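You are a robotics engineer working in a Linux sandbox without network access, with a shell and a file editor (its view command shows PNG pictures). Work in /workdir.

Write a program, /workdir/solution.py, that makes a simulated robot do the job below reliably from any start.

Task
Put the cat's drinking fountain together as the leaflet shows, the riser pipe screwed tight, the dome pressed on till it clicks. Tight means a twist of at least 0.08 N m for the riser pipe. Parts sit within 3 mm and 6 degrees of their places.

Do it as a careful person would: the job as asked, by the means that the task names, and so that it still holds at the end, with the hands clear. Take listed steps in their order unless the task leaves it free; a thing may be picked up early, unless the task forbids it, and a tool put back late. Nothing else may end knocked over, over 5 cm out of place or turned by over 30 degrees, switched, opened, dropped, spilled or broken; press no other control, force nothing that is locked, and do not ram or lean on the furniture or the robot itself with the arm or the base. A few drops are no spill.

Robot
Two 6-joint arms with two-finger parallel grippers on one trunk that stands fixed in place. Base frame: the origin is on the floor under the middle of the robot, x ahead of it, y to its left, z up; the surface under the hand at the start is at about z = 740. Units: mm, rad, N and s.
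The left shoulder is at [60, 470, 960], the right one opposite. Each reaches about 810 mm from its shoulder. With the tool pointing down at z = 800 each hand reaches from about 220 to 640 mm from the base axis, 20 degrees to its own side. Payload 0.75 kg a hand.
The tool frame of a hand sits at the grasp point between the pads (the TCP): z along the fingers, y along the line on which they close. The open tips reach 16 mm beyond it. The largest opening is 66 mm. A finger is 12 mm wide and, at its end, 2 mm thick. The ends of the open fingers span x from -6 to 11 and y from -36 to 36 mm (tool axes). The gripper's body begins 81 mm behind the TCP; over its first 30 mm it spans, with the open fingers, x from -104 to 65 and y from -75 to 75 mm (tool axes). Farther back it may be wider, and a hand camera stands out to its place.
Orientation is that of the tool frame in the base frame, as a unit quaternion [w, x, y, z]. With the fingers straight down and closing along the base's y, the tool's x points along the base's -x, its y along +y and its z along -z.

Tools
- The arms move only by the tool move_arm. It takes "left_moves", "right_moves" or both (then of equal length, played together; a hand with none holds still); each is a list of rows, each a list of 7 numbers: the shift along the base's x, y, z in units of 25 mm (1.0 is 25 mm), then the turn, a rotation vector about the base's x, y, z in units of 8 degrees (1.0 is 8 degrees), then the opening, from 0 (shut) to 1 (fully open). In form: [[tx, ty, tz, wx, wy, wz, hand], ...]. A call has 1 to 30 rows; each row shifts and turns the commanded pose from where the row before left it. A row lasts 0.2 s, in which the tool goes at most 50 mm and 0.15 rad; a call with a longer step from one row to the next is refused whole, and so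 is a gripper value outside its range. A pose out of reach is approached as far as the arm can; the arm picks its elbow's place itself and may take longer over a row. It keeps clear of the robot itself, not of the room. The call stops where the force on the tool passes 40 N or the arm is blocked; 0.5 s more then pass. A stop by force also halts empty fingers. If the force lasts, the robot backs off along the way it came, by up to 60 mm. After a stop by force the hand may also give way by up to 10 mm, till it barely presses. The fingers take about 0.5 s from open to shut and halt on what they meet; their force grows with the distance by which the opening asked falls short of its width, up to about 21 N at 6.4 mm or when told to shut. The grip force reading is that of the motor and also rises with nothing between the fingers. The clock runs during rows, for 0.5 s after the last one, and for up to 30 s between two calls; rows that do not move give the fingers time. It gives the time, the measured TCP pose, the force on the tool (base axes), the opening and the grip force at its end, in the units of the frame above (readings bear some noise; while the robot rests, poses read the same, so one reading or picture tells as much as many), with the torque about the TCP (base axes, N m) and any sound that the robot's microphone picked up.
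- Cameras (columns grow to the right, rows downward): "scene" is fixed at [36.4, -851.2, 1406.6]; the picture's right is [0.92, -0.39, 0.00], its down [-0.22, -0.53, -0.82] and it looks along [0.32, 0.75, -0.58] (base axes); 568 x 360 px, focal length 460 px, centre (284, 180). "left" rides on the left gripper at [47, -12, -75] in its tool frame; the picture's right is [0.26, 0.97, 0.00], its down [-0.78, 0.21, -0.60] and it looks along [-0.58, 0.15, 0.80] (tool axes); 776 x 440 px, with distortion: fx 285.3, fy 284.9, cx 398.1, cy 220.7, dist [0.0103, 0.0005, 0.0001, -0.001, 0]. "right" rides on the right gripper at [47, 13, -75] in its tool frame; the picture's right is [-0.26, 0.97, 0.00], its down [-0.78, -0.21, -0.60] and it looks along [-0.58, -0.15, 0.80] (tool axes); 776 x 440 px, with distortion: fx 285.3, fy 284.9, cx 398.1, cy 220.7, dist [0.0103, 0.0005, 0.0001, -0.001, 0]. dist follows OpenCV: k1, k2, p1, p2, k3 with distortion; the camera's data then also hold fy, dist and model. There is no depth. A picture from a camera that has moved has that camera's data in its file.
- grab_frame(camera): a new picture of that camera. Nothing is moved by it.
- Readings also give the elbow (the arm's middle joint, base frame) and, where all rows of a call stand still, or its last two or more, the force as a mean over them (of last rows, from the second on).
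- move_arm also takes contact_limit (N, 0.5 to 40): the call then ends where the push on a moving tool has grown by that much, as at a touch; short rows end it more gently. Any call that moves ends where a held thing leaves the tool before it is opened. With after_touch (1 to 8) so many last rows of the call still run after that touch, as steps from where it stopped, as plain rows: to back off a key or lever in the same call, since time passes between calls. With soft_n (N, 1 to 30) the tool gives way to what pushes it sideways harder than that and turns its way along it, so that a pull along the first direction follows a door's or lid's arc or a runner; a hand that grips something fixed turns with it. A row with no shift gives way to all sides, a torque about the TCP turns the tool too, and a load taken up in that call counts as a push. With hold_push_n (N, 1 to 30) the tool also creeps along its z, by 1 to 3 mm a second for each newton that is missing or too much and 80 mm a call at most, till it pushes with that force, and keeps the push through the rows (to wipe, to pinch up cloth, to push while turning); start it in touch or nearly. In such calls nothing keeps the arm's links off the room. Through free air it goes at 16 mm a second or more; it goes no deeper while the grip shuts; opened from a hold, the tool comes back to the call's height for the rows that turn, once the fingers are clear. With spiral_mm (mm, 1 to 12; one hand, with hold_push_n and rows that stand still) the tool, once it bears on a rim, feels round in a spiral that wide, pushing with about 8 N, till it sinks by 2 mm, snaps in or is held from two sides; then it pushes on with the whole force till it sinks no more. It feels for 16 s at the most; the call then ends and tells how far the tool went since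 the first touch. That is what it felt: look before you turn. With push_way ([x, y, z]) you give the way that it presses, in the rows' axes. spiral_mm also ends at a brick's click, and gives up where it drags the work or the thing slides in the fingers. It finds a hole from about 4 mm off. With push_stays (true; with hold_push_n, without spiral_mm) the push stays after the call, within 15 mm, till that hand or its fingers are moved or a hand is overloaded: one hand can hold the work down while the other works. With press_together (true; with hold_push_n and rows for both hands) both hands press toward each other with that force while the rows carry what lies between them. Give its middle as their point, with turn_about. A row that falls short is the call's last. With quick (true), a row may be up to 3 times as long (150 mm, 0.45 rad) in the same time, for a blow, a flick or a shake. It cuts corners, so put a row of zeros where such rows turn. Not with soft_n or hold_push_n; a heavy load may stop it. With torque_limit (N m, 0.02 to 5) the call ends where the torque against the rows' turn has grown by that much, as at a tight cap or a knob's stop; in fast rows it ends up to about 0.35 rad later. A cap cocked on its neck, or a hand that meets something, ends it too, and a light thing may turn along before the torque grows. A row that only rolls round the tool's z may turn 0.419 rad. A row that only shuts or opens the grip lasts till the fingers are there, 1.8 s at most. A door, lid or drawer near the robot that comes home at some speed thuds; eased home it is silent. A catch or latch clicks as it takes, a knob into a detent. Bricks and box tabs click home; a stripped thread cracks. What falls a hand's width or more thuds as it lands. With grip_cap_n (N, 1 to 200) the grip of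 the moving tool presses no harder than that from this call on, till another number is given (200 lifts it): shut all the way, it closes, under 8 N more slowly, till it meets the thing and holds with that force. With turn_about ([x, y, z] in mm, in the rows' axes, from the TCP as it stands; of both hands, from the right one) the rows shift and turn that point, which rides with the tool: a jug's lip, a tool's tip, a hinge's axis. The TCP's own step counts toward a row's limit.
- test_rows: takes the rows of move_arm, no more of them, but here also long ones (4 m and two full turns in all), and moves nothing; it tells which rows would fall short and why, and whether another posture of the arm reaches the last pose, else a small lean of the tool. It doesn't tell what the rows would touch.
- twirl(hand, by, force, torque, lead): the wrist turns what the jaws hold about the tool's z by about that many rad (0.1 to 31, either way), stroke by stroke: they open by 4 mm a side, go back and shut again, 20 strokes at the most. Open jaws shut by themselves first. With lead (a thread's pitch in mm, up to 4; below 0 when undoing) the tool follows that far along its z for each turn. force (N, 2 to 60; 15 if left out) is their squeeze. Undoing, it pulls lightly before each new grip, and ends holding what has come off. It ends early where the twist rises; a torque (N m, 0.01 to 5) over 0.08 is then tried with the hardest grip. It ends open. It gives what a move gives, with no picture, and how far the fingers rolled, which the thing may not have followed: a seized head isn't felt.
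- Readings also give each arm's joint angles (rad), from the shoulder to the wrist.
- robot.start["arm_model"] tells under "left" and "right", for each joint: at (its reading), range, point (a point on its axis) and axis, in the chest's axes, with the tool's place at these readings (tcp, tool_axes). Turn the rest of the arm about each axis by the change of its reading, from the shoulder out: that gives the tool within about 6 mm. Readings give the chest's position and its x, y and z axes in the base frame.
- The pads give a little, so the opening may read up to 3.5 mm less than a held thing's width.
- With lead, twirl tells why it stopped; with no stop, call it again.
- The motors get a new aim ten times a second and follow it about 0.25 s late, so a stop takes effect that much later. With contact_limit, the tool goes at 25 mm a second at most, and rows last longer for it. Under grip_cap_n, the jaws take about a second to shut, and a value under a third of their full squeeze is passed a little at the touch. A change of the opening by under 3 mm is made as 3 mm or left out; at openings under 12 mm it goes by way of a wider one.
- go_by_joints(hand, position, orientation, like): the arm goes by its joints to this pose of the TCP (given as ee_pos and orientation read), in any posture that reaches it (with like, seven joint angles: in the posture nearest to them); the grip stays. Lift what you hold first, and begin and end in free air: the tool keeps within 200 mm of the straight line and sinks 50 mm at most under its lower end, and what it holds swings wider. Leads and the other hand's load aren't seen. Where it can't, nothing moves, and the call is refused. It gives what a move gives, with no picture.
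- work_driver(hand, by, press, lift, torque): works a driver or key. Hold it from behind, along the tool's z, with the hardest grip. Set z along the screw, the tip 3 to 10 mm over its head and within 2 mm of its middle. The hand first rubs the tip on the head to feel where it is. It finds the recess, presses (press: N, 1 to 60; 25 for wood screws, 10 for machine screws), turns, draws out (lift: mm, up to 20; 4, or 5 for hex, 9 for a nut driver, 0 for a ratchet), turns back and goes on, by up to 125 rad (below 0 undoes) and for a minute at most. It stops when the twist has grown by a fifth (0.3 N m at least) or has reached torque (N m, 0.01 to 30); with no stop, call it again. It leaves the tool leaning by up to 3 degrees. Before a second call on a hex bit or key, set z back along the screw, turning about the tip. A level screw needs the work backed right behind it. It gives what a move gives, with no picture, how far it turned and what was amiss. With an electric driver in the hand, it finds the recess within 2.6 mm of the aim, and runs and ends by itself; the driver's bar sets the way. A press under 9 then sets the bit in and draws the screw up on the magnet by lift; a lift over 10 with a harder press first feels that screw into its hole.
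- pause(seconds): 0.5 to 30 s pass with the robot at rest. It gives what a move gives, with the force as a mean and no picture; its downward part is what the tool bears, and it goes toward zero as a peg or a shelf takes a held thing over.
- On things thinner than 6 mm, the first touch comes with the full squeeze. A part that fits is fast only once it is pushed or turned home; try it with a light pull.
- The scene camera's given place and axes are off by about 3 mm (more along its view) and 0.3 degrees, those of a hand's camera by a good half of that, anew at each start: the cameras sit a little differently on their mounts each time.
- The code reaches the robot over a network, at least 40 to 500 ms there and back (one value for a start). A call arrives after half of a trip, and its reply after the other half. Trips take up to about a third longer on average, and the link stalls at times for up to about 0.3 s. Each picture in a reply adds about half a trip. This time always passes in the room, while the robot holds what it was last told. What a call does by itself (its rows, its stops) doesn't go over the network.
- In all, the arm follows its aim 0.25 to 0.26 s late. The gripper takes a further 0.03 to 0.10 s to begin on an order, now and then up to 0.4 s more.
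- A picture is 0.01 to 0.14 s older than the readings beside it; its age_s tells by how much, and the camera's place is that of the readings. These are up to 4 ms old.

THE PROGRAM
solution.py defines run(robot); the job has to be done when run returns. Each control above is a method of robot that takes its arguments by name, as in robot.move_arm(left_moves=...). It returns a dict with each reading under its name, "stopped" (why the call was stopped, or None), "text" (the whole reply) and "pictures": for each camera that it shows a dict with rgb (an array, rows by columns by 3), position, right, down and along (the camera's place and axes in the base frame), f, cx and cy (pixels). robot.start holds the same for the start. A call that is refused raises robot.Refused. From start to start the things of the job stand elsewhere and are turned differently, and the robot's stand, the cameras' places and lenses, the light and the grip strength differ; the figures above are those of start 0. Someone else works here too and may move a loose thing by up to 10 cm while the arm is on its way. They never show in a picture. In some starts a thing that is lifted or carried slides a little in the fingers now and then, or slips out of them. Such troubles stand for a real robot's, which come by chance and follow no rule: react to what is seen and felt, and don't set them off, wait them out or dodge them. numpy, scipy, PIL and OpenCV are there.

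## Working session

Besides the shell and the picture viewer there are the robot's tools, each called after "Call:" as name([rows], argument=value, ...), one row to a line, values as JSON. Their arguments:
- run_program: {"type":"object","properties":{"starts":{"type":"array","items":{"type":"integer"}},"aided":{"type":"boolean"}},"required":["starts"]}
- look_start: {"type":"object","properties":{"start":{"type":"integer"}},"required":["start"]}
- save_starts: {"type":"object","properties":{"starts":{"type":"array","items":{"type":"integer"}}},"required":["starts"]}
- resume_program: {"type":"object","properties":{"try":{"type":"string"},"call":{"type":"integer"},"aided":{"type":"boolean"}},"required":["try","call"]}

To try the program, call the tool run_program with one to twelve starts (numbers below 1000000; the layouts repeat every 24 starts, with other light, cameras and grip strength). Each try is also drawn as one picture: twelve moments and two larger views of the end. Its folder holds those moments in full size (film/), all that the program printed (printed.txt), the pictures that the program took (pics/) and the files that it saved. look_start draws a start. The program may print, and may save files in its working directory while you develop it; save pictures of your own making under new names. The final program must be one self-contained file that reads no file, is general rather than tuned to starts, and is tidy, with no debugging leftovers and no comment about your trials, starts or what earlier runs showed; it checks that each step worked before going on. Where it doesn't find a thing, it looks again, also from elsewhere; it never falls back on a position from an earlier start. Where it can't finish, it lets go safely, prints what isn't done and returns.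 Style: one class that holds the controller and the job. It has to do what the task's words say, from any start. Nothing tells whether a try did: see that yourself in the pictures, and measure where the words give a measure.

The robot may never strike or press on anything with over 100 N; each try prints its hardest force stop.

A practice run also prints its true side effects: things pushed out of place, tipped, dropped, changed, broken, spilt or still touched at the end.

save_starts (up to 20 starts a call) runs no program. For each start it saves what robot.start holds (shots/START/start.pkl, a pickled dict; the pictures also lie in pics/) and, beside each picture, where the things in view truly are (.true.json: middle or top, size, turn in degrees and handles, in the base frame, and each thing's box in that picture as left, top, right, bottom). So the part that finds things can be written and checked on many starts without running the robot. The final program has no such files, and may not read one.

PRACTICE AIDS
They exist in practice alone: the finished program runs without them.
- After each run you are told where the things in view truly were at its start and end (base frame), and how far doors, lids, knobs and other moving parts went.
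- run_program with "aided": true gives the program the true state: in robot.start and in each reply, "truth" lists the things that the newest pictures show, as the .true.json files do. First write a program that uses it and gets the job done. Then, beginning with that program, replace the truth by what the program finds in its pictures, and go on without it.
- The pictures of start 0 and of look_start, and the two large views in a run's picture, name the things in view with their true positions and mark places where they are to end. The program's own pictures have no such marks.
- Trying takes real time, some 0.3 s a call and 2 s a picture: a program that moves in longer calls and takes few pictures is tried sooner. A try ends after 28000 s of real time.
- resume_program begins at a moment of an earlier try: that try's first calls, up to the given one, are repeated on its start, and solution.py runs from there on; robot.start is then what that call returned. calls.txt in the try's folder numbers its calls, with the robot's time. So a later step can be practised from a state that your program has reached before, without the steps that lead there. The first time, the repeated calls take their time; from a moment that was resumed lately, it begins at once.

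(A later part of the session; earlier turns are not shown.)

```bash
cd /workdir; cat src/a_geometry.py src/b_shapes.py
```

```text
"""Assembles the cat's drinking fountain with two soft arms and their hand cameras.

The arms' readings are off by millimetres and degrees, so the program keeps one Gaussian belief over
the arms' errors and the parts' poses and corrects it with every picture, by fitting outlines of the parts.
"""
from itertools import product, takewhile
from types import SimpleNamespace as Record

import cv2
import numpy as np
from scipy.spatial import ConvexHull
from scipy.spatial.transform import Rotation

HANDS = ('left', 'right')
SIDE = {'left': 1, 'right': -1}
TABLE = 740.
FULL_OPENING = 66.
TIP = 16.


# ---------------------------------------------------------------------------------------------- poses

def rot(vector):
    return Rotation.from_rotvec(vector).as_matrix()


def rotvec(matrix):
    return Rotation.from_matrix(matrix).as_rotvec()


def rot_y(a):
    return np.array([[np.cos(a), 0, np.sin(a)], [0, 1, 0], [-np.sin(a), 0, np.cos(a)]])


def rot_z(a):
    return np.array([[np.cos(a), -np.sin(a), 0], [np.sin(a), np.cos(a), 0], [0, 0, 1]])


def pose(position=(0, 0, 0), rotation=np.eye(3)):
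    T = np.eye(4)
    T[:3, :3], T[:3, 3] = rotation, position
    return T


def upright(x, y, z, yaw=0.):
    return pose((x, y, z), rot_z(yaw))


def pointing_down(position, yaw=0., lean=0.):
    """A tool pose whose camera looks along yaw; lean swings the fingers that way."""
    return pose(position, rot_z(yaw) @ rot_y(np.pi - lean))


def inverse(T):
    return pose(-T[:3, :3].T @ T[:3, 3], T[:3, :3].T)


def transform(T, points):
    return np.asarray(points, float) @ T[:3, :3].T + T[:3, 3]


def nudged(T, twist):
    """T shifted, and turned about its own origin."""
    return pose(T[:3, 3] + twist[:3], rot(twist[3:]) @ T[:3, :3])


def difference(A, B):
    """The twist that takes B to A."""
    return np.r_[A[:3, 3] - B[:3, 3], rotvec(A[:3, :3] @ B[:3, :3].T)]


def between(A, B, step):
    """Poses from A on to B, at most a step apart."""
    twist = difference(B, A)
    count = int(np.linalg.norm(twist * [1, 1, 1, 100, 100, 100]) / step) + 1
    return [nudged(A, twist * k / count) for k in range(1, count + 1)]


def raised(T, height):
    return pose((0, 0, height)) @ T


def yaw_of(T):
    return np.arctan2(T[1, 0], T[0, 0])


def tilt_of(T):
    return np.arccos(np.clip(T[2, 2], -1, 1))


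def carry_over(lever):
    """Maps a twist to the same motion told at a point that far away."""
    x, y, z = lever
    M = np.eye(6)
    M[:3, 3:] = [[0, z, -y], [-z, 0, x], [y, -x, 0]]
    return M


def in_axes(T):
    return np.kron(np.eye(2), T[:3, :3])


# ----------------------------------------------------------------------------------------------- arms

UPPER_ARM, FOREARM, HAND = np.array([59.55, 0, 300.]), 300., 199.8
JOINT_SIGNS = {'left': np.array([-1, 1, 1, -1, 1, -1.]), 'right': np.ones(6)}
JOINT_LOW = np.array([-2.9, -1.7, .62, -1.5, .3, -2.9])
JOINT_HIGH = np.array([2.9, 1.15, 2.7, 1.5, 2.1, 2.9])
SAG = np.array([0, 2.3, 1.8, 7, 7, 0]) / 1000               # rad per N m of weight
COMPLIANCE = np.array([9, 9.5, 10, 7, 25, 73]) / 1000       # rad per N m in the force readings
SLACK = np.array([4.5, 12, 9, 2.7, 2.4, 6.5]) / 1000        # lead of the command at which a joint slips
SCATTER = np.array([2.5, 3, 5, 3, 4, 4]) / 1000             # how far from its aim a joint comes to rest
BASE_FRONT, BASE_TOP = 180., 835.
HAND_CORNERS = np.array([(x, y * side, z) for side in (1, -1) for x, y, z in (
    (-6, 36, 16), (11, 36, 16), (-30, 52, -25), (24, 52, -25), (-35, 59, -45), (28, 59, -45), (65, 35, -60))])
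USUAL_LOAD = np.array([0, 7.5, 3.8, 0, 0, 0])


def shoulder(hand):
    return np.array([60., 470. * SIDE[hand], 960.])


def chain(hand, q):
    """The tool's pose, the joints' axes and a point on each axis."""
    R1 = rot_z(q[0])
    R2 = R1 @ rot_y(q[1])
    R3 = R2 @ rot_y(q[2])
    R4 = R3 @ rot_z(q[3])
    R5 = R4 @ rot_y(q[4])
    elbow = shoulder(hand) + R2 @ UPPER_ARM
    wrist = elbow + R3[:, 2] * FOREARM
    axes = np.array([R1[:, 2], R1[:, 1], R2[:, 1], R3[:, 2], R4[:, 1], R5[:, 2]])
    points = np.array([shoulder(hand), shoulder(hand), elbow, wrist, wrist, wrist])
    return pose(wrist + R5[:, 2] * HAND, R5 @ rot_z(q[5])), axes, points


def forward(hand, q):
    return chain(hand, q)[0]


def jacobian(hand, q):
    T, axes, points = chain(hand, q)
    return np.vstack([np.cross(axes, T[:3, 3] - points).T, axes.T])


def solve_joints(hand, T):
    """Joint angles with the elbow up; out of reach, the arm is stretched toward the pose."""
    d = T[:3, 3] - T[:3, 2] * HAND - shoulder(hand)
    upper, crook = np.linalg.norm(UPPER_ARM), np.arctan2(UPPER_ARM[0], UPPER_ARM[2])
    bend = np.arccos(np.clip((d @ d - upper ** 2 - FOREARM ** 2) / (2 * upper * FOREARM), -1, 1))
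    waist = np.arctan2(d[1], d[0])
    pitch = np.arctan2(np.hypot(*d[:2]), d[2]) - np.arctan2(FOREARM * np.sin(bend), upper + FOREARM * np.cos(bend))
    M = (rot_z(waist) @ rot_y(pitch + bend)).T @ T[:3, :3]
    return np.array([waist, pitch - crook, bend + crook,
                     np.arctan2(M[1, 2], M[0, 2]), tilt_of(M), np.arctan2(M[2, 1], -M[2, 0])])


def within_reach(hand, T, reach=580.):
    """The pose, drawn level toward the shoulder as far as need be."""
    d = T[:3, 3] - T[:3, 2] * HAND - shoulder(hand)
    share = min(1, np.sqrt(reach ** 2 - d[2] ** 2) / np.hypot(*d[:2]))
    return pose((*(share - 1) * d[:2], 0)) @ T


def weight_torque(hand, q, load=0.):
    """What the weights of the arm and of a load in kg put on each joint, in N m."""
    T, axes, points = chain(hand, q)
    masses = ((.8, .3 * points[0] + .7 * points[2], 2), (.85, .45 * points[2] + .55 * points[3], 4),
              (.9, transform(T, (-10, 0, 85 - HAND)), 6), (load, T[:3, 3], 6))
    torque = np.zeros(6)
    for mass, centre, carriers in masses:
        lever = centre - points
        torque += .0098 * mass * (lever[:, 0] * axes[:, 1] - lever[:, 1] * axes[:, 0]) * (np.arange(6) < carriers)
    return torque


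# ---------------------------------------------------------------------------------------------- parts

def ring(radius, z, count=40):
    a = np.arange(count) * 2 * np.pi / count
    return np.c_[radius * np.cos(a), radius * np.sin(a), np.full(count, z)]


def frame(length, width, z, radius=0., x=0., y=0.):
    """A level rectangle with rounded corners."""
    corners = []
    for k, (sx, sy) in enumerate(((1, 1), (-1, 1), (-1, -1), (1, -1))):
        for a in (k + np.linspace(0, 1, 5 if radius else 1)) * np.pi / 2:
            corners.append((x + sx * (length / 2 - radius) + radius * np.cos(a),
                            y + sy * (width / 2 - radius) + radius * np.sin(a), z))
    return np.array(corners)


def block(length, width, low, high, radius=0., x=0., y=0.):
    return np.vstack([frame(length, width, z, radius, x, y) for z in (low, high)])


def soft_block(length, width, height, radius):
    """A block with all its edges rounded."""
    return np.vstack([block(length - 2 * inset, width - 2 * inset, rise, height - rise, radius - inset + .01)
                      for inset, rise in radius * np.array([(0, 1), (.3, .3), (1, 0)])])


def turned(*profile, count=40):
    return np.vstack([ring(radius, z, count) for radius, z in profile])


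def rod(radius, low, high, count=40):
    return turned((radius, low), (radius, high), count=count)


def curve(points, channel, contrast, role='edge', trust=1.):
    """A closed edge, the 'hull' of the points, or their hull where it is the 'skyline' of the whole part.

    The contrast is the least step in the channel from outside to inside."""
    return Record(points=points, channel=channel, sign=np.sign(contrast), contrast=abs(contrast), role=role, trust=trust)


def make_shape(curves, solids, mark=None, dots=(), bore=None, is_round=False):
    """A mark is the blob that gives a part away: channel, sign, height, radius and how far off its middle may be."""
    corners = np.vstack(solids)
    return Record(curves=curves, mark=mark, dots=np.reshape(dots, (-1, 3)), bore=bore, is_round=is_round,
                  solids=[np.unique(ConvexHull(s).equations.round(3), axis=0) for s in solids],
                  low=corners.min(0), high=corners.max(0), radius=np.hypot(*corners.T[:2]).max())


def make_shapes():
    """The parts as they lie, with z = 0 at the foot."""
    both = (1, -1)
    pump, stud = soft_block(44, 36, 32.4, 2.7), turned((4.8, 32), (4.8, 40), (4.3, 41))
    foam, carbon = soft_block(16, 34, 30, 2.2), soft_block(45, 90, 15, 2.2)
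    spigot = turned((5.7, 80), (5.7, 94.3), (5, 95))
    dome = turned((19.8, 0), *[(.3 + 19.5 * np.cos(a), 12.4 + 9.6 * np.sin(a)) for a in np.linspace(0, np.pi / 2, 7)])
    return {
        'basin': make_shape(
            [curve(np.vstack([block(200, 150, 6, 62, 12.5), frame(188, 138, 0, 6.5)]), 'blue', 3, 'hull', .15),
             curve(frame(45.1, 37.1, 16), 'red', -8), curve(frame(93, 43, 16), 'red', 8),
             *[curve(frame(17.1, 35.1, 16, x=34.55 * s), 'red', -8) for s in both]],
            [block(2.5, 140, 0, 62, x=98.7 * s) for s in both] + [block(190, 2.5, 0, 62, y=73.7 * s) for s in both]
            + [block(8, 110, 0, 40, x=94 * s) for s in both], mark=('blue', 1, 30, 60, 90)),
        'pump': make_shape([curve(pump, 'light', -2.5, 'skyline'), curve(stud, 'light', 12, 'hull')],
                           [pump, rod(4.8, 32, 41, 16)], mark=('light', 1, 37, 5, 8)),
        'foam': make_shape([curve(foam, 'yellow', 5, 'hull')], [foam], mark=('yellow', 1, 17, 14, 14)),
        'pipe': make_shape(
            [curve(rod(8, 0, 83.8), 'orange', 5, 'skyline'), curve(spigot, 'orange', 6, 'skyline'),
             curve(ring(2.7, 95), 'red', -9)],
            [rod(8, 0, 83.8, 20), rod(5.7, 80, 95, 20)], mark=('orange', 1, 55, 10, 30), is_round=True),
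        'deck': make_shape(
            [curve(frame(189, 139, 4.6, 8), 'red', 12), curve(ring(8.5, 17), 'light', -12), curve(ring(14.9, 17), 'light', 4),
             *[curve(frame(46.4, 91.2, 8.8, x=55 * s), 'light', -3) for s in both]],
            [block(189, 139, 0, 4.6, 8), rod(14.9, 0, 17, 20)], mark=('white', 1, 5, 55, 60), bore=(8.5, 0, 17),
            dots=[(55 * s + 9.68 * (i - 1.5), 10.34 * (j - 3.5), 4.6) for s in both for i in range(4) for j in range(8)]),
        'filter': make_shape(
            [curve(carbon, 'green', 3.5, 'hull'), *[curve(frame(34.4, 37.1, 15, y=21.2 * s), 'green', -5) for s in both]],
            [carbon], mark=('green', 1, 10, 28, 35)),
        'dish': make_shape(
            [curve(frame(198.6, 149.1, 17.4, 2.3), 'light', 6), curve(ring(8.35, 26), 'light', -10),
             curve(ring(14.7, 26), 'light', 2.5)],
            [block(198.6, 149.1, 0, 9.2), rod(14.7, 0, 26, 20), *[block(2, 149, 0, 17.4, x=98.3 * s) for s in both],
             *[block(198, 2, 0, 17.4, y=73.5 * s) for s in both]], mark=('light', -1, 26, 8, 8), bore=(8.35, 0, 26),
            dots=[(78 * s, 15 * (j - 3), 9.2) for s in both for j in range(7)]),
        'spacer': make_shape(
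            [curve(rod(13.4, 0, 22), 'light', 3, 'hull'), curve(ring(8.4, 22), 'light', -11)],
            [rod(13.4, 0, 22, 20)], mark=('light', -1, 22, 7, 8), bore=(8.4, 0, 22), is_round=True),
        'saucer': make_shape(
            [curve(rod(41.8, 7.9, 9), 'teal', 6, 'hull'), curve(ring(8.4, 18), 'teal', -5), curve(ring(13.4, 18), 'light', 3.5)],
            [rod(41.8, 2, 5, 20), rod(13.4, 0, 18, 20)], mark=('teal', 1, 9, 36, 25), bore=(8.4, 0, 18), is_round=True),
        'dome': make_shape([curve(dome, 'teal', 4, 'hull'), curve(ring(2.1, 22), 'light', -6)],
                           [turned((19.8, 0), (19.8, 12.4), (14, 19.2), (4, 22), count=16)],
                           mark=('teal', 1, 13, 18, 14), is_round=True),
        'socket': make_shape([], [rod(13, 0, 15, 12)], is_round=True),
        'tray': make_shape([curve(frame(300, 260, 11, 12), 'light', -4, trust=.01)], [block(300, 260, 0, 4)]),
    }


def make_finger(side):
    """A finger in the tool's axes, with the origin on its pad."""
    blade = np.array([(8.8, 0, 16.3), (-1.2, 0, 16.3), (8.8, 1.6, 16.3), (-1.2, 1.6, 16.3), (-24.6, 5.9, -54), (-24.6, 26, -54),
                      (20.5, 4.4, -39.6), (20.5, 24, -39.6), (-24, 7, -64), (18, 8, -64), (-24, 26, -64), (18, 26, -64)])
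    root = np.array([(x, y, z) for y in (6, 27) for x, z in
                     ((20, -37), (26, -41), (28.5, -48), (26, -55), (19, -59), (10, -80), (-22, -80), (0, -40))])
    blade, root = blade * [1, side, 1], root * [1, side, 1]
    return make_shape([curve(blade, 'light', -8, 'skyline')], [blade, root])


def finger_skin(opening):
    """Points all over both fingers, in the tool's axes."""
    points = []
    for depth in np.arange(0, 96, 4.):
        low, high = max(-1.2 - depth / 3, -25), 28.5 if depth > 52 else 8.8 + .21 * depth
        points += [(x, side * (opening / 2 + y), TIP - depth) for x in np.linspace(low, high, 7)
                   for y in np.linspace(0, min(1.6 + .4 * depth, 26), 3) for side in (1, -1)]
    return np.array(points)


def distance_to(shape, T, points):
    """About how near the points come to a shape."""
    points = transform(inverse(T), points)
    return min((points @ planes[:, :3].T + planes[:, 3]).max(1).min() for planes in shape.solids)


BASIN_RIM = np.vstack([(1 - s) * frame(200, 150, 3, 12) + s * np.roll(frame(200, 150, 3, 12), 1, 0) for s in np.arange(10) / 10])
SHAPES = make_shapes()
FINGERS = {side: make_finger(side) for side in (1, -1)}
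```

```bash
cd /workdir; cat src/c_vision.py
```

```text
# ------------------------------------------------------------------------------------------- pictures

CHANNELS = {'light': (.34, .33, .33), 'red': (1, 0, 0), 'blue': (-1, 0, .6), 'yellow': (.5, .5, -1), 'green': (-.5, 1, -.5),
            'orange': (1, -.5, -.5), 'teal': (-1, .5, .5), 'white': (1.5, 0, -.8)}


def make_view(picture):
    axes = Rotation.from_matrix(np.array([picture['right'], picture['down'], picture['along']]).T).as_matrix()
    return Record(pose=pose(picture['position'], axes), rgb=np.asarray(picture['rgb'], np.float32), layers={},
                  focal=np.array([picture['f'], picture.get('fy', picture['f'])]),
                  centre=np.array([picture['cx'], picture['cy']]) - .5, distortion=picture.get('dist', np.zeros(5)))


def layer(view, channel, blur=.7):
    if (channel, blur) not in view.layers:
        view.layers[channel, blur] = cv2.GaussianBlur(view.rgb @ np.float32(CHANNELS[channel]), (0, 0), blur)
    return view.layers[channel, blur]


def slope(view, channel, blur):
    """The channel's gradient, levelled off so that strong edges count alike."""
    if (channel, -blur) not in view.layers:
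        g = np.dstack(np.gradient(layer(view, channel, blur))[::-1]) * np.float32(blur)
        view.layers[channel, -blur] = view.free[..., None] * g / np.sqrt((g ** 2).sum(2, keepdims=True) + 40)
    return view.layers[channel, -blur]


def project(view, X):
    """Pixels of points given in the camera's axes."""
    x, y = (np.clip(X[..., k] / np.maximum(X[..., 2], 1), -4, 4) for k in (0, 1))
    k1, k2, p1, p2, k3 = view.distortion
    r = x * x + y * y
    swell = 1 + r * (k1 + r * (k2 + r * k3))
    return np.stack([x * swell + 2 * p1 * x * y + p2 * (r + 2 * x * x),
                     y * swell + 2 * p2 * x * y + p1 * (r + 2 * y * y)], -1) * view.focal + view.centre


def sample(image, pixels, border=cv2.BORDER_REPLICATE):
    values = cv2.remap(image, pixels.reshape(len(pixels), -1, 2).astype(np.float32), None, cv2.INTER_LINEAR, borderMode=border)
    return values.reshape(pixels.shape[:-1] + image.shape[2:])


def hidden(shape, points, eye, margin, beyond=False):
    """Whether the shape, grown by margin, lies on the way from the eye to each point (all in its own axes)."""
    rays = points - eye
    covered = np.zeros(len(points), bool)
    nearest = np.clip(-(rays @ eye) / (rays ** 2).sum(1), 0, 9 if beyond else 1)
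    close = np.linalg.norm(eye + nearest[:, None] * rays, axis=1) < np.hypot(shape.radius, max(shape.high[2], -shape.low[2])) + 9
    for planes in shape.solids if close.any() else ():
        rate = rays[close] @ planes[:, :3].T + 1e-9
        t = (margin - planes[:, :3] @ eye - planes[:, 3]) / rate
        covered[close] |= np.where(rate < 0, t, 0).max(1) < np.where(rate > 0, t, 9).min(1).clip(None, 9 if beyond else 1)
    if shape.bore and not beyond:
        radius, low, high = shape.bore
        through = np.ones(len(points), bool)
        for z in (high, np.maximum(points[:, 2], low)):
            crossing = eye + rays * ((z - eye[2]) / (rays[:, 2] - 1e-9))[:, None]
            through &= np.hypot(*crossing.T[:2]) < radius - margin
        covered &= ~through
    return covered


def in_sight(view, T, points, screens):
    """Which points of a thing at T lie in the picture and behind none of the screens (shape, pose, margin)."""
    X = transform(inverse(view.pose) @ T, points)
    pixels = project(view, X)
    seen = (X[:, 2] > 25) & (pixels > 4).all(1) & (pixels < np.array(view.rgb.shape[1::-1]) - 5).all(1)
    for shape, place, margin in screens:
        if seen.any():
            back = inverse(place)
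            seen[seen] = ~hidden(shape, transform(back @ T, points[seen]), transform(back, view.pose[:3, 3]), margin)
    return seen


def outline(view, shape, T, spacing):
    """Points along the curves that the shape doesn't hide itself, with inward normals in the picture."""
    C = inverse(view.pose) @ T
    eye = inverse(C)[:3, 3]
    pieces = []
    for index, line in enumerate(shape.curves):
        corners = line.points
        if line.role != 'edge':
            ahead = corners.mean(0) - eye
            across = np.cross(ahead, (.6, .8, 0))
            basis = np.array([across, np.cross(ahead, across), ahead])
            X = (corners - eye) @ (basis.T / np.linalg.norm(basis, axis=1))
            if X[:, 2].min() < 1:
                continue
            corners = corners[cv2.convexHull(np.float32(X[:, :2] / X[:, 2:]), returnPoints=False, clockwise=True)[:, 0]]
        sides = np.roll(corners, -1, 0) - corners
        rays = corners + sides / 2 - eye
        lengths = np.linalg.norm(np.cross(sides, rays), axis=1) / (rays ** 2).sum(1) * view.focal[0] + 1e-9
        ends = np.cumsum(lengths)
        count = int(np.clip(ends[-1] / spacing, 10, 250))
        along = (np.arange(count) + .5) * ends[-1] / count
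        k = np.searchsorted(ends, along)
        points = corners[k] + sides[k] * (1 - (ends[k] - along) / lengths[k])[:, None]
        keep = ~hidden(shape, points, eye, -.6, beyond=line.role == 'skyline')
        pieces.append(np.c_[points, sides[k] / np.linalg.norm(sides[k], axis=1)[:, None], np.full(count, index)][keep])
    table = np.vstack(pieces + [np.zeros((0, 7))])
    points = table[:, :3]
    tangents = project(view, transform(C, points + .05 * table[:, 3:6])) - project(view, transform(C, points))
    normals = tangents[:, ::-1] * [1, -1] / (np.linalg.norm(tangents, axis=1)[:, None] + 1e-12)
    return points, normals, table[:, 6].astype(int)


def find_edges(view, shape, T, screens, reach):
    """For each outline point in sight: the point, its normal, the likeliest edge pixel nearby, its clarity and trust."""
    points, normals, curves = outline(view, shape, T, 4.)
    seen = in_sight(view, T, points, screens)
    points, normals, curves = points[seen], normals[seen], curves[seen]
    pixels = project(view, transform(inverse(view.pose) @ T, points))
    strength = np.zeros(len(points))
    offsets = np.arange(-reach - 1.5, reach + 1.6, .5)
    for index in np.unique(curves):
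        own, line = curves == index, shape.curves[index]
        n = normals[own, None, None]
        strips = pixels[own, None, None] + offsets[:, None, None] * n + np.arange(-1, 2)[:, None] * n[..., ::-1] * [1, -1]
        profile = sample(layer(view, line.channel), strips).mean(2)
        step = line.sign * (profile[:, 4:] - profile[:, :-4]) / 2
        before, peak, after = step[:, :-2], step[:, 1:-1], step[:, 2:]
        merit = np.where((peak >= before) & (peak > after), peak, 0) * np.exp(-(offsets[3:-3] / reach) ** 2)
        best = np.arange(len(merit)), merit.argmax(1)
        between = (before - after)[best] / np.minimum((before - 2 * peak + after)[best], -1e-6)
        pixels[own] += (offsets[3:-3][best[1]] + .25 * between.clip(-1, 1))[:, None] * normals[own]
        strength[own] = peak[best] * (merit[best] > 0) / line.contrast
    return points, normals, pixels, np.clip(strength - .6, 0, 1), np.array([line.trust for line in shape.curves])[curves]


def find_dots(view, shape, T, screens):
    """The like for the small dark holes; each counts once along each of the picture's axes."""
    wider = [(other, place, margin + 3) for other, place, margin in screens] + [(shape, T, -.3)]
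    points = shape.dots[in_sight(view, T, shape.dots, wider)]
    if not len(points):
        return points, np.zeros((0, 2)), np.zeros((0, 2)), np.zeros(0), np.zeros(0)
    C = inverse(view.pose) @ T
    patch = np.array([(x, y, 0) for x in range(-6, 7) for y in range(-6, 7) if x * x + y * y <= 36]) * .75
    centres = points.copy()
    for _ in range(3):
        grey = sample(layer(view, 'light'), project(view, transform(C, centres[:, None] + patch)))
        light, dark = np.percentile(grey, 60, axis=1), grey.min(1)
        mass = np.maximum((.6 * light + .4 * dark)[:, None] - grey, 0) + 1e-9
        mass /= mass.sum(1, keepdims=True)
        centres += mass @ patch
    weights = np.clip((light - dark - 10) / 25, 0, 1) * (mass @ (patch ** 2).sum(1) < 5.3)
    return (np.repeat(points, 2, 0), np.tile(np.eye(2), (len(points), 1)),
            np.repeat(project(view, transform(C, centres)), 2, 0), np.repeat(weights, 2), np.full(2 * len(points), 3.))


def align(view, shape, T, span, swing):
    """The best match of the outline within span mm and swing rad of T, sought in the level plane, coarse to fine."""
    pixel = np.linalg.norm(T[:3, 3] - view.pose[:3, 3]) / view.focal[0]
    swing = 0 if shape.is_round else swing
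    step = max(span / 9, 1.5 * pixel)
    while True:
        blur = round(max(1.2, .6 * step / pixel), 1)
        grid = np.arange(-np.ceil(span / step), np.ceil(span / step) + 1) * step
        shifts = np.array([(x, y, 0) for x in grid for y in grid])
        turn = 1.6 * step / shape.radius
        best = -np.inf, T
        for angle in np.linspace(-swing, swing, 2 * int(np.ceil(swing / turn)) + 1):
            trial = nudged(T, [0, 0, 0, 0, 0, angle])
            points, normals, curves = outline(view, shape, trial, max(5., 2 * blur))
            X = transform(inverse(view.pose) @ trial, points)[:, None] + shifts @ view.pose[:3, :3]
            score = np.zeros(len(shifts))
            for index in np.unique(curves):
                own, line = curves == index, shape.curves[index]
                slopes = sample(slope(view, line.channel, blur), project(view, X[own]), cv2.BORDER_CONSTANT)
                score += line.sign * np.einsum('psk,pk->s', slopes, normals[own])
            score /= np.sqrt(len(points) + 1)
            if score.max() > best[0]:
                best = score.max(), pose(shifts[score.argmax()]) @ trial
        T = best[1]
        if step < 2 * pixel:
            return T
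        span, swing, step = 1.2 * step, min(swing, 1.2 * turn), max(step / 3, 1.5 * pixel)


def pixel_rates(view, points, normals, origin):
    """How far world points move along their normals in the picture, per twist about origin."""
    X = transform(inverse(view.pose), points)
    scaled = normals * view.focal / X[:, 2:]
    rate = np.c_[scaled, -(scaled * X[:, :2]).sum(1) / X[:, 2]] @ view.pose[:3, :3].T
    return np.c_[rate, np.cross(points - origin, rate)]


def fit(view, shapes, expected, starts, covariance, screens, reaches=(7, 5, 3.5, 2.5, 2)):
    """Fits the camera and the shapes to the picture, given the covariance of their twists from where they are expected.

    Gives the poses, the picture's information (matrix and vector), and for each shape how many points
    were in sight and the share of them that met an edge."""
    camera = view.pose
    expected, poses = [camera] + expected, [camera] + starts
    twists = np.concatenate([difference(a, b) for a, b in zip(poses, expected)])
    for reach in reaches:
        carried = poses[0] @ inverse(camera)
        matches = []
        for k, shape in enumerate(shapes, 1):
            cover = [(other, carried @ place, margin) for other, place, margin in screens]
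            cover += [(other, poses[j], 1.) for j, other in enumerate(shapes, 1) if j != k]
            found = [find_edges(view, shape, poses[k], cover, reach)]
            if reach < 4:
                found.append(find_dots(view, shape, poses[k], cover))
            matches.append([np.concatenate(column) for column in zip(*found)])
        for cutoff in (1.5 * reach, reach, max(.7 * reach, 1.5)):
            matrix, vector, scores = np.zeros_like(covariance), np.zeros(len(covariance)), []
            for k, (points, normals, pixels, weights, trust) in enumerate(matches, 1):
                points = transform(poses[k], points)
                miss = ((pixels - project(view, transform(inverse(view.pose), points))) * normals).sum(1)
                trust = trust * weights * np.maximum(1 - (miss / cutoff) ** 2, 0) ** 2 / (.5 * reach) ** 2
                J = np.zeros((len(points), len(covariance)))
                J[:, :6] = -pixel_rates(view, points, normals, poses[0][:3, 3])
                J[:, 6 * k:6 * k + 6] = pixel_rates(view, points, normals, poses[k][:3, 3])
                matrix += J.T @ (J * trust[:, None])
                vector += J.T @ (trust * (miss + J @ twists))
                scores.append(Record(count=len(points), share=((np.abs(miss) < 1.2) & (weights > .2)).sum() / max(len(points), 1)))
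            twists = covariance @ np.linalg.solve(np.eye(len(covariance)) + matrix @ covariance, vector)
            poses = [nudged(T, twist) for T, twist in zip(expected, twists.reshape(-1, 6))]
            view.pose = poses[0]
    view.pose = camera
    surprise = twists @ np.linalg.solve(covariance, twists)
    return Record(poses=poses[1:], camera=poses[0], matrix=matrix, vector=vector, scores=scores, surprise=surprise)


def blobs(view, shape, screens, count):
    """Places on the table where the shape's mark shows, the plainest first."""
    channel, sign, height, radius, _ = shape.mark
    step = max(2., radius / 6)
    grid = np.stack(np.meshgrid(np.arange(150, 740, step), np.arange(-700, 700, step), [TABLE + 2 + height]), -1)[:, :, 0]
    pixels = project(view, transform(inverse(view.pose), grid))
    valid = sample(view.free, pixels, cv2.BORDER_CONSTANT)
    values = sign * sample(layer(view, channel), pixels) * valid
    (inner, seen), (outer, around) = [[cv2.GaussianBlur(image, (0, 0), share * radius / step) for image in (values, valid)]
                                      for share in (.55, 1.4)]
    contrast = (inner / (seen + .01) - outer / (around + .01)) * np.minimum(seen, .7) / .7
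    peaks = (contrast == cv2.dilate(contrast, np.ones((7, 7)))) & (contrast > 4)
    places = grid[peaks][np.argsort(-contrast[peaks])]
    for other, T, margin in screens:
        places = places[~hidden(other, transform(inverse(T), places), transform(inverse(T), view.pose[:3, 3]), margin, True)]
    return places[:count, :2]
```

```bash
cd /workdir; cat src/k_class.py
```

```text
# -------------------------------------------------------------------------------------------- the job

ORDER = ('basin', 'pump', 'foam 1', 'foam 2', 'pipe', 'deck', 'filter 1', 'filter 2', 'dish', 'spacer', 'saucer', 'dome')
PARTS = ('basin', 'deck', 'dish', 'saucer', 'filter 1', 'filter 2', 'pipe', 'dome', 'foam 1', 'foam 2', 'pump', 'spacer')
TRAYS = {'tray 1': 'deck', 'tray 2': 'dish'}
FOUND_AFTER = {'tray 1': ['deck'], 'tray 2': ['dish'], 'spacer': ['deck', 'dish', 'saucer'], 'dome': ['saucer']}
THINGS = PARTS + tuple(TRAYS) + ('socket',)
JOINTS, FLEX, MOUNT, DRIFT = slice(0, 6), slice(6, 12), slice(12, 18), slice(18, 24)
ARM_SPREAD = np.r_[.02, .02, .02, .05, .03, .035, 0, .0015, .0025, .01, .01, 0, 1.5, 1.5, 1.8, .003, .003, .003,
                   .5, .5, .5, .0015, .0015, .0015]
PICTURE_SPREAD = np.r_[.1, .1, .15, .0007, .0007, .0007]
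OUTLINE_SPREAD = np.r_[.12, .12, .25, .003, .003, .001]
MASSES = {'pump': .07, 'deck': .13, 'dish': .13}
SAFE_HEIGHT = 925.
PITCH, TIGHT = 1.5, .08
PAD = np.array([3.8, 0, 10.])


def pocket(height, length, width):
    """A close fit round a part's foot, met at that height above the seat."""
    size = np.array([length, width])
    return Record(height=height, corner=size / 2, tilt=np.minimum(5.5 / size, .2), inset=2.8, dip=3.8)


def peg(height, radius):
    """A close fit in a part's bore."""
    return Record(height=height, corner=np.full(2, .7 * radius), tilt=np.full(2, .085), inset=-1.1, dip=2.5)


def wide(height):
    """A fit that is met by sight alone."""
    return Record(height=height, inset=0)


def task(on, seats, gates, width, hold, force, yaws=(0, np.pi), leans=(0, .1, .2, .3, .4, .5), pad=PAD):
    """How a part goes in: its seats on another part, the fits on its way down, and how it is held."""
    return Record(on=on, seats=seats, gates=gates, width=width, hold=hold, force=force, yaws=yaws, leans=leans, pad=pad)


ROUND = np.arange(24) * np.pi / 12
TASKS = {
    'pump': task('basin', [(0, 0, 6)], [pocket(10, 44, 36)], 36, (0, 0, 22), 200),
    'foam': task('basin', [(34.55, 0, 6), (-34.55, 0, 6)], [pocket(10, 16, 34)], 32.5, (0, 0, 21), 5),
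    'pipe': task('pump', [(0, 0, 32.4)], [wide(9)], 16, (0, 0, 72), 200, ROUND, (0,), np.array([0, 0, 10.])),
    'deck': task('basin', [(0, 0, 40)], [wide(93), peg(82, 8.5), wide(22)], 30, (0, 0, 13), 200, ROUND),
    'filter': task('deck', [(55, 0, 4.6), (-55, 0, 4.6)], [pocket(4.2, 45, 90)], 45, (-20, 0, 10), 12,
                   (np.pi / 2, -np.pi / 2), (.26, .35, .45)),
    'dish': task('basin', [(0, 0, 57)], [wide(76), peg(65, 8.4), wide(5)], 29.4, (0, 0, 19), 200, ROUND),
    'spacer': task('dish', [(0, 0, 26)], [wide(50), peg(39, 8.4)], 26.8, (0, 0, 13), 15, ROUND),
    'saucer': task('spacer', [(0, 0, 22)], [wide(28), peg(17, 8.4)], 26.8, (0, 0, 14), 15, ROUND),
    'dome': task('pipe', [(0, 0, 87)], [wide(8)], 39.6, (0, 0, 9), 200, ROUND),
}


class Fountain:
    def __init__(self, robot):
        self.robot = robot
        self.arms = {
            hand: Record(name=hand, slot=24 * k, error=np.zeros(24), q=None, read_bias=np.zeros(6), opening=FULL_OPENING,
                         calibrated=False,
                         lead=np.c_[np.zeros(6), SLACK], lead_cov=np.array([np.diag([0, (.2 * s) ** 2]) for s in SLACK]))
            for k, hand in enumerate(HANDS)}
        self.things = {name: Record(name=name, slot=48 + 6 * k, shape=SHAPES[name.split()[0]], task=TASKS.get(name.split()[0]),
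                                    parent=None, offset=None, seat=None)
                       for k, name in enumerate(THINGS)}
        self.covariance = np.diag(np.r_[ARM_SPREAD, ARM_SPREAD, np.zeros(6 * len(THINGS))] ** 2)
        self.done = []
        self.take_readings(robot.start)
        for hand, arm in self.arms.items():
            arm.mount = inverse(forward(hand, arm.q)) @ make_view(robot.start['pictures'][hand]).pose
            self.find_aim(hand)

    # ------------------------------------------------------------------------------------------ belief

    def weight(self, hand, q):
        return weight_torque(hand, q, sum(MASSES.get(name, 0) for name, thing in self.things.items() if thing.parent == hand))

    def joint_error(self, hand, q):
        error = self.arms[hand].error
        return error[JOINTS] + error[FLEX] * (self.weight(hand, q) - USUAL_LOAD)

    def tool(self, hand):
        """Where the tool truly is."""
        arm = self.arms[hand]
        return nudged(forward(hand, arm.q + self.joint_error(hand, arm.q)), arm.error[DRIFT])

    def joints_for(self, hand, T):
        """The joint readings at which the tool truly is at T."""
        q = solve_joints(hand, nudged(T, -self.arms[hand].error[DRIFT]))
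        return q - self.joint_error(hand, q - self.arms[hand].error[JOINTS])

    def note_joints(self, hand, q):
        """Takes new joint angles; what was learnt of the error at the old ones fades with the way gone."""
        arm = self.arms[hand]
        if arm.q is not None:
            kept = np.exp(-np.linalg.norm((q - arm.q) * [1, 1, .6, .6, .4, .3]) / .5)
            own = arm.slot + np.arange(24)[DRIFT]
            arm.error[DRIFT] *= kept
            self.covariance[own] *= kept
            self.covariance[:, own] *= kept
            self.covariance[own, own] += (1 - kept ** 2) * ARM_SPREAD[DRIFT] ** 2
        arm.q = q

    def where(self, name):
        if name is None or name in HANDS:
            return self.tool(name) if name else np.eye(4)
        return self.where(self.things[name].parent) @ self.things[name].offset

    def sensitivity(self, name, point):
        """The twist, at a point, of a tool or thing per change of the belief."""
        rates = np.zeros((6, len(self.covariance)))
        if name in HANDS:
            arm = self.arms[name]
            J = jacobian(name, arm.q + self.joint_error(name, arm.q))
            rates[:, arm.slot:arm.slot + 24] = np.c_[J, J * (self.weight(name, arm.q) - USUAL_LOAD), np.zeros((6, 6)), np.eye(6)]
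        elif name:
            thing = self.things[name]
            rates = self.sensitivity(thing.parent, self.where(name)[:3, 3])
            rates[:, thing.slot:thing.slot + 6] = in_axes(self.where(thing.parent))
        return carry_over(point - self.where(name)[:3, 3]) @ rates

    def attach(self, name, parent, T, spread):
        """Believes afresh that a thing is at T, and that it goes along with parent: a hand, a thing or None."""
        thing = self.things[name]
        own = thing.slot + np.arange(6)
        base = self.where(parent)
        axes = in_axes(base)
        thing.parent, thing.offset = parent, inverse(base) @ T
        self.covariance[own] = self.covariance[:, own] = 0
        self.covariance[np.ix_(own, own)] = axes.T @ np.diag(np.square(spread)) @ axes

    def loosen(self, name, spread):
        """Allows for a thing's having moved."""
        own = self.things[name].slot + np.arange(6)
        axes = in_axes(self.where(self.things[name].parent))
        self.covariance[np.ix_(own, own)] += axes.T @ np.diag(np.square(spread)) @ axes

    def forget(self, name):
        self.things[name].parent = self.things[name].offset = None

    def known(self, name):
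        thing = self.things[name]
        return thing.offset is not None and (thing.parent not in self.things or self.known(thing.parent))

    def fingers(self, hand):
        return [(FINGERS[side], self.tool(hand) @ pose((0, side * self.arms[hand].gap / 2, 0))) for side in (1, -1)]

    # ------------------------------------------------------------------------------------------ seeing

    def take_view(self, hand, picture=None):
        arm = self.arms[hand]
        view = make_view(picture or self.robot.grab_frame(camera=hand)['pictures'][hand])
        q = solve_joints(hand, view.pose @ inverse(arm.mount))
        arm.read_bias += .5 * (q - arm.read - arm.read_bias)
        self.note_joints(hand, q)
        view.hand, view.pose = hand, self.camera(hand)
        rows, columns = view.rgb.shape[:2]
        pixels = np.stack(np.meshgrid(np.arange(2, columns, 4), np.arange(2, rows, 4)), -1).reshape(-1, 2)
        far = np.c_[(pixels - view.centre) / view.focal, np.ones(len(pixels))] * 200
        free = in_sight(view, view.pose, far, [(shape, T, 3.) for shape, T in self.fingers(hand)])
        view.free = cv2.resize(np.float32(free).reshape(-1, len(range(2, columns, 4))), (columns, rows))
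        return view

    def camera(self, hand):
        arm = self.arms[hand]
        return self.tool(hand) @ nudged(arm.mount, arm.error[MOUNT])

    def camera_sensitivity(self, hand):
        rates = self.sensitivity(hand, self.camera(hand)[:3, 3])
        rates[:, self.arms[hand].slot + np.arange(24)[MOUNT]] = in_axes(self.tool(hand))
        return rates

    def screens(self, but=()):
        """All that may hide something, with the margins to keep from it."""
        return ([(shape, T, 2.5) for hand in HANDS for shape, T in self.fingers(hand)]
                + [(thing.shape, self.where(name), 1.) for name, thing in self.things.items()
                   if self.known(name) and name not in but and name not in TRAYS])

    def match(self, view, shapes, poses, rates, screens, starts=None, **options):
        """Fits shapes whose poses depend on the belief by these rates; changes nothing."""
        view.pose = self.camera(view.hand)
        rates = np.vstack([self.camera_sensitivity(view.hand)] + rates)
        covariance = rates @ self.covariance @ rates.T + np.diag(np.r_[PICTURE_SPREAD, np.tile(OUTLINE_SPREAD, len(shapes))] ** 2)
        if starts is None:
            starts = []
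            for k, (shape, T) in enumerate(zip(shapes, poses), 1):
                relative = np.zeros((6, len(covariance)))
                relative[:, :6], relative[:, 6 * k:6 * k + 6] = -carry_over(T[:3, 3] - view.pose[:3, 3]), np.eye(6)
                spread = np.sqrt(np.diag(relative @ covariance @ relative.T))
                pixel = np.linalg.norm(T[:3, 3] - view.pose[:3, 3]) / view.focal[0]
                span = 3 * spread[:3].max()
                starts.append(align(view, shape, T, span, min(3 * spread[5], np.pi / 2)) if span > 7 * pixel else T)
        result = fit(view, shapes, poses, starts, covariance, screens, **options)
        result.rates, result.covariance = rates, covariance
        return result

    def match_things(self, view, names, starts=None):
        poses = [self.where(name) for name in names]
        return self.match(view, [self.things[name].shape for name in names], poses,
                          [self.sensitivity(name, T[:3, 3]) for name, T in zip(names, poses)], self.screens(names), starts)

    def absorb(self, view, result):
        """Corrects the belief by a match."""
        link = self.covariance @ result.rates.T
        gain = link @ np.linalg.inv(np.eye(len(result.matrix)) + result.matrix @ result.covariance)
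        change = gain @ result.vector
        self.covariance -= gain @ result.matrix @ link.T
        self.covariance = (self.covariance + self.covariance.T) / 2
        for arm in self.arms.values():
            arm.error += change[arm.slot:arm.slot + 24]
        for thing in self.things.values():
            if thing.offset is not None:
                thing.offset = nudged(thing.offset, change[thing.slot:thing.slot + 6])
        view.pose = self.camera(view.hand)

    def shown(self, view, name):
        """How many points of a thing's outline the picture should show, and what share of all they are."""
        T = self.where(name)
        points = outline(view, self.things[name].shape, T, 4.)[0]
        count = in_sight(view, T, points, self.screens([name])).sum()
        return count, count / max(len(points), 1)

    def calibrate_camera(self, view):
        """Tells from the open fingers how the camera sits on its hand."""
        shapes, poses = map(list, zip(*self.fingers(view.hand)))
        rates = [self.sensitivity(view.hand, T[:3, 3]) for T in poses]
        result = self.match(view, shapes, poses, rates, [], poses, reaches=(16, 10, 6, 3.5, 2))
        if min(score.share for score in result.scores) > .75 and result.surprise < 40:
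            self.absorb(view, result)
            return True
        return False

    def faces(self, view, name):
        """Whether a thing is seen from near and steep enough to go by."""
        ray = view.pose[:3, 3] - self.where(name)[:3, 3]
        return np.linalg.norm(ray) < min(520, 2.2 * ray[2])

    def observe(self, view, names=PARTS, wanted=()):
        """Corrects the belief by those of the things that the picture shows as expected; tells which these are."""
        names = [name for name in names if self.known(name) and self.shown(view, name)[0] >= 16
                 and (name in wanted or self.faces(view, name))]
        while names:
            result = self.match_things(view, names)
            shares = [score.share * (score.count >= 12) - (.5 if name in wanted or name == 'basin' else .7)
                      for name, score in zip(names, result.scores)]
            if min(shares) >= 0:
                self.absorb(view, result)
                break
            del names[int(np.argmin(shares))]
        return names

    def ground(self, name, x, y):
        """The height of what a loose thing stands on, and the doubt about it."""
        if name == 'basin' or name in TRAYS:
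            return TABLE, .1
        if name in TRAYS.values():
            return TABLE + 4, .3
        trays = [distance_to(SHAPES['tray'], self.where(tray), [(x, y, TABLE + 2)]) for tray in TRAYS if self.known(tray)]
        if min(trays, default=1) < 0:
            return TABLE + 4, .3
        return (TABLE, .3) if len(trays) == 2 else (TABLE + 2, 2)

    def detect(self, view, name):
        """Seeks a thing that stands anywhere in the picture."""
        shape = self.things[name].shape
        self.forget(name)
        if not all(map(self.known, FOUND_AFTER.get(name, ()))):
            return False
        if name in TRAYS:
            places, span = [self.where(TRAYS[name])[:2, 3]], 100
        else:
            places, span = blobs(view, shape, self.screens(), 3), shape.mark[4]
        best = None
        for x, y in places:
            T = align(view, shape, upright(x, y, self.ground(name, x, y)[0]), span, np.pi / 2)
            T[2, 3], doubt = self.ground(name, *T[:2, 3])
            spread = [30, 30, doubt, .002, .002, .3]
            self.attach(name, None, T, spread)
            result = self.match_things(view, [name], [T])
            score, visible = result.scores[0], self.shown(view, name)[1]
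            enough = visible > .4 and score.share > .8 if name in TRAYS else visible > .6 and score.share > .7
            if enough and score.count >= 16 and result.surprise < 30 and not (best and best[0] > score.share):
                best = score.share, T, spread, result
        self.forget(name)
        if best:
            self.attach(name, None, *best[1:3])
            self.absorb(view, best[3])
        return bool(best)

    def sight(self, hand, *names):
        """Takes a picture and tells whether it shows these things, allowing for their having shifted a little."""
        view = self.take_view(hand)
        seen = self.observe(view, wanted=names)
        for name in names:
            for size in (3, 10):
                if name not in seen and self.known(name):
                    tipping = .01 * size * (self.things[name].parent is not None)
                    self.loosen(name, [size, size, 50 * tipping, tipping, tipping, .02 * size])
                    seen += self.observe(view, [name], names)
        return all(name in seen for name in names)
```

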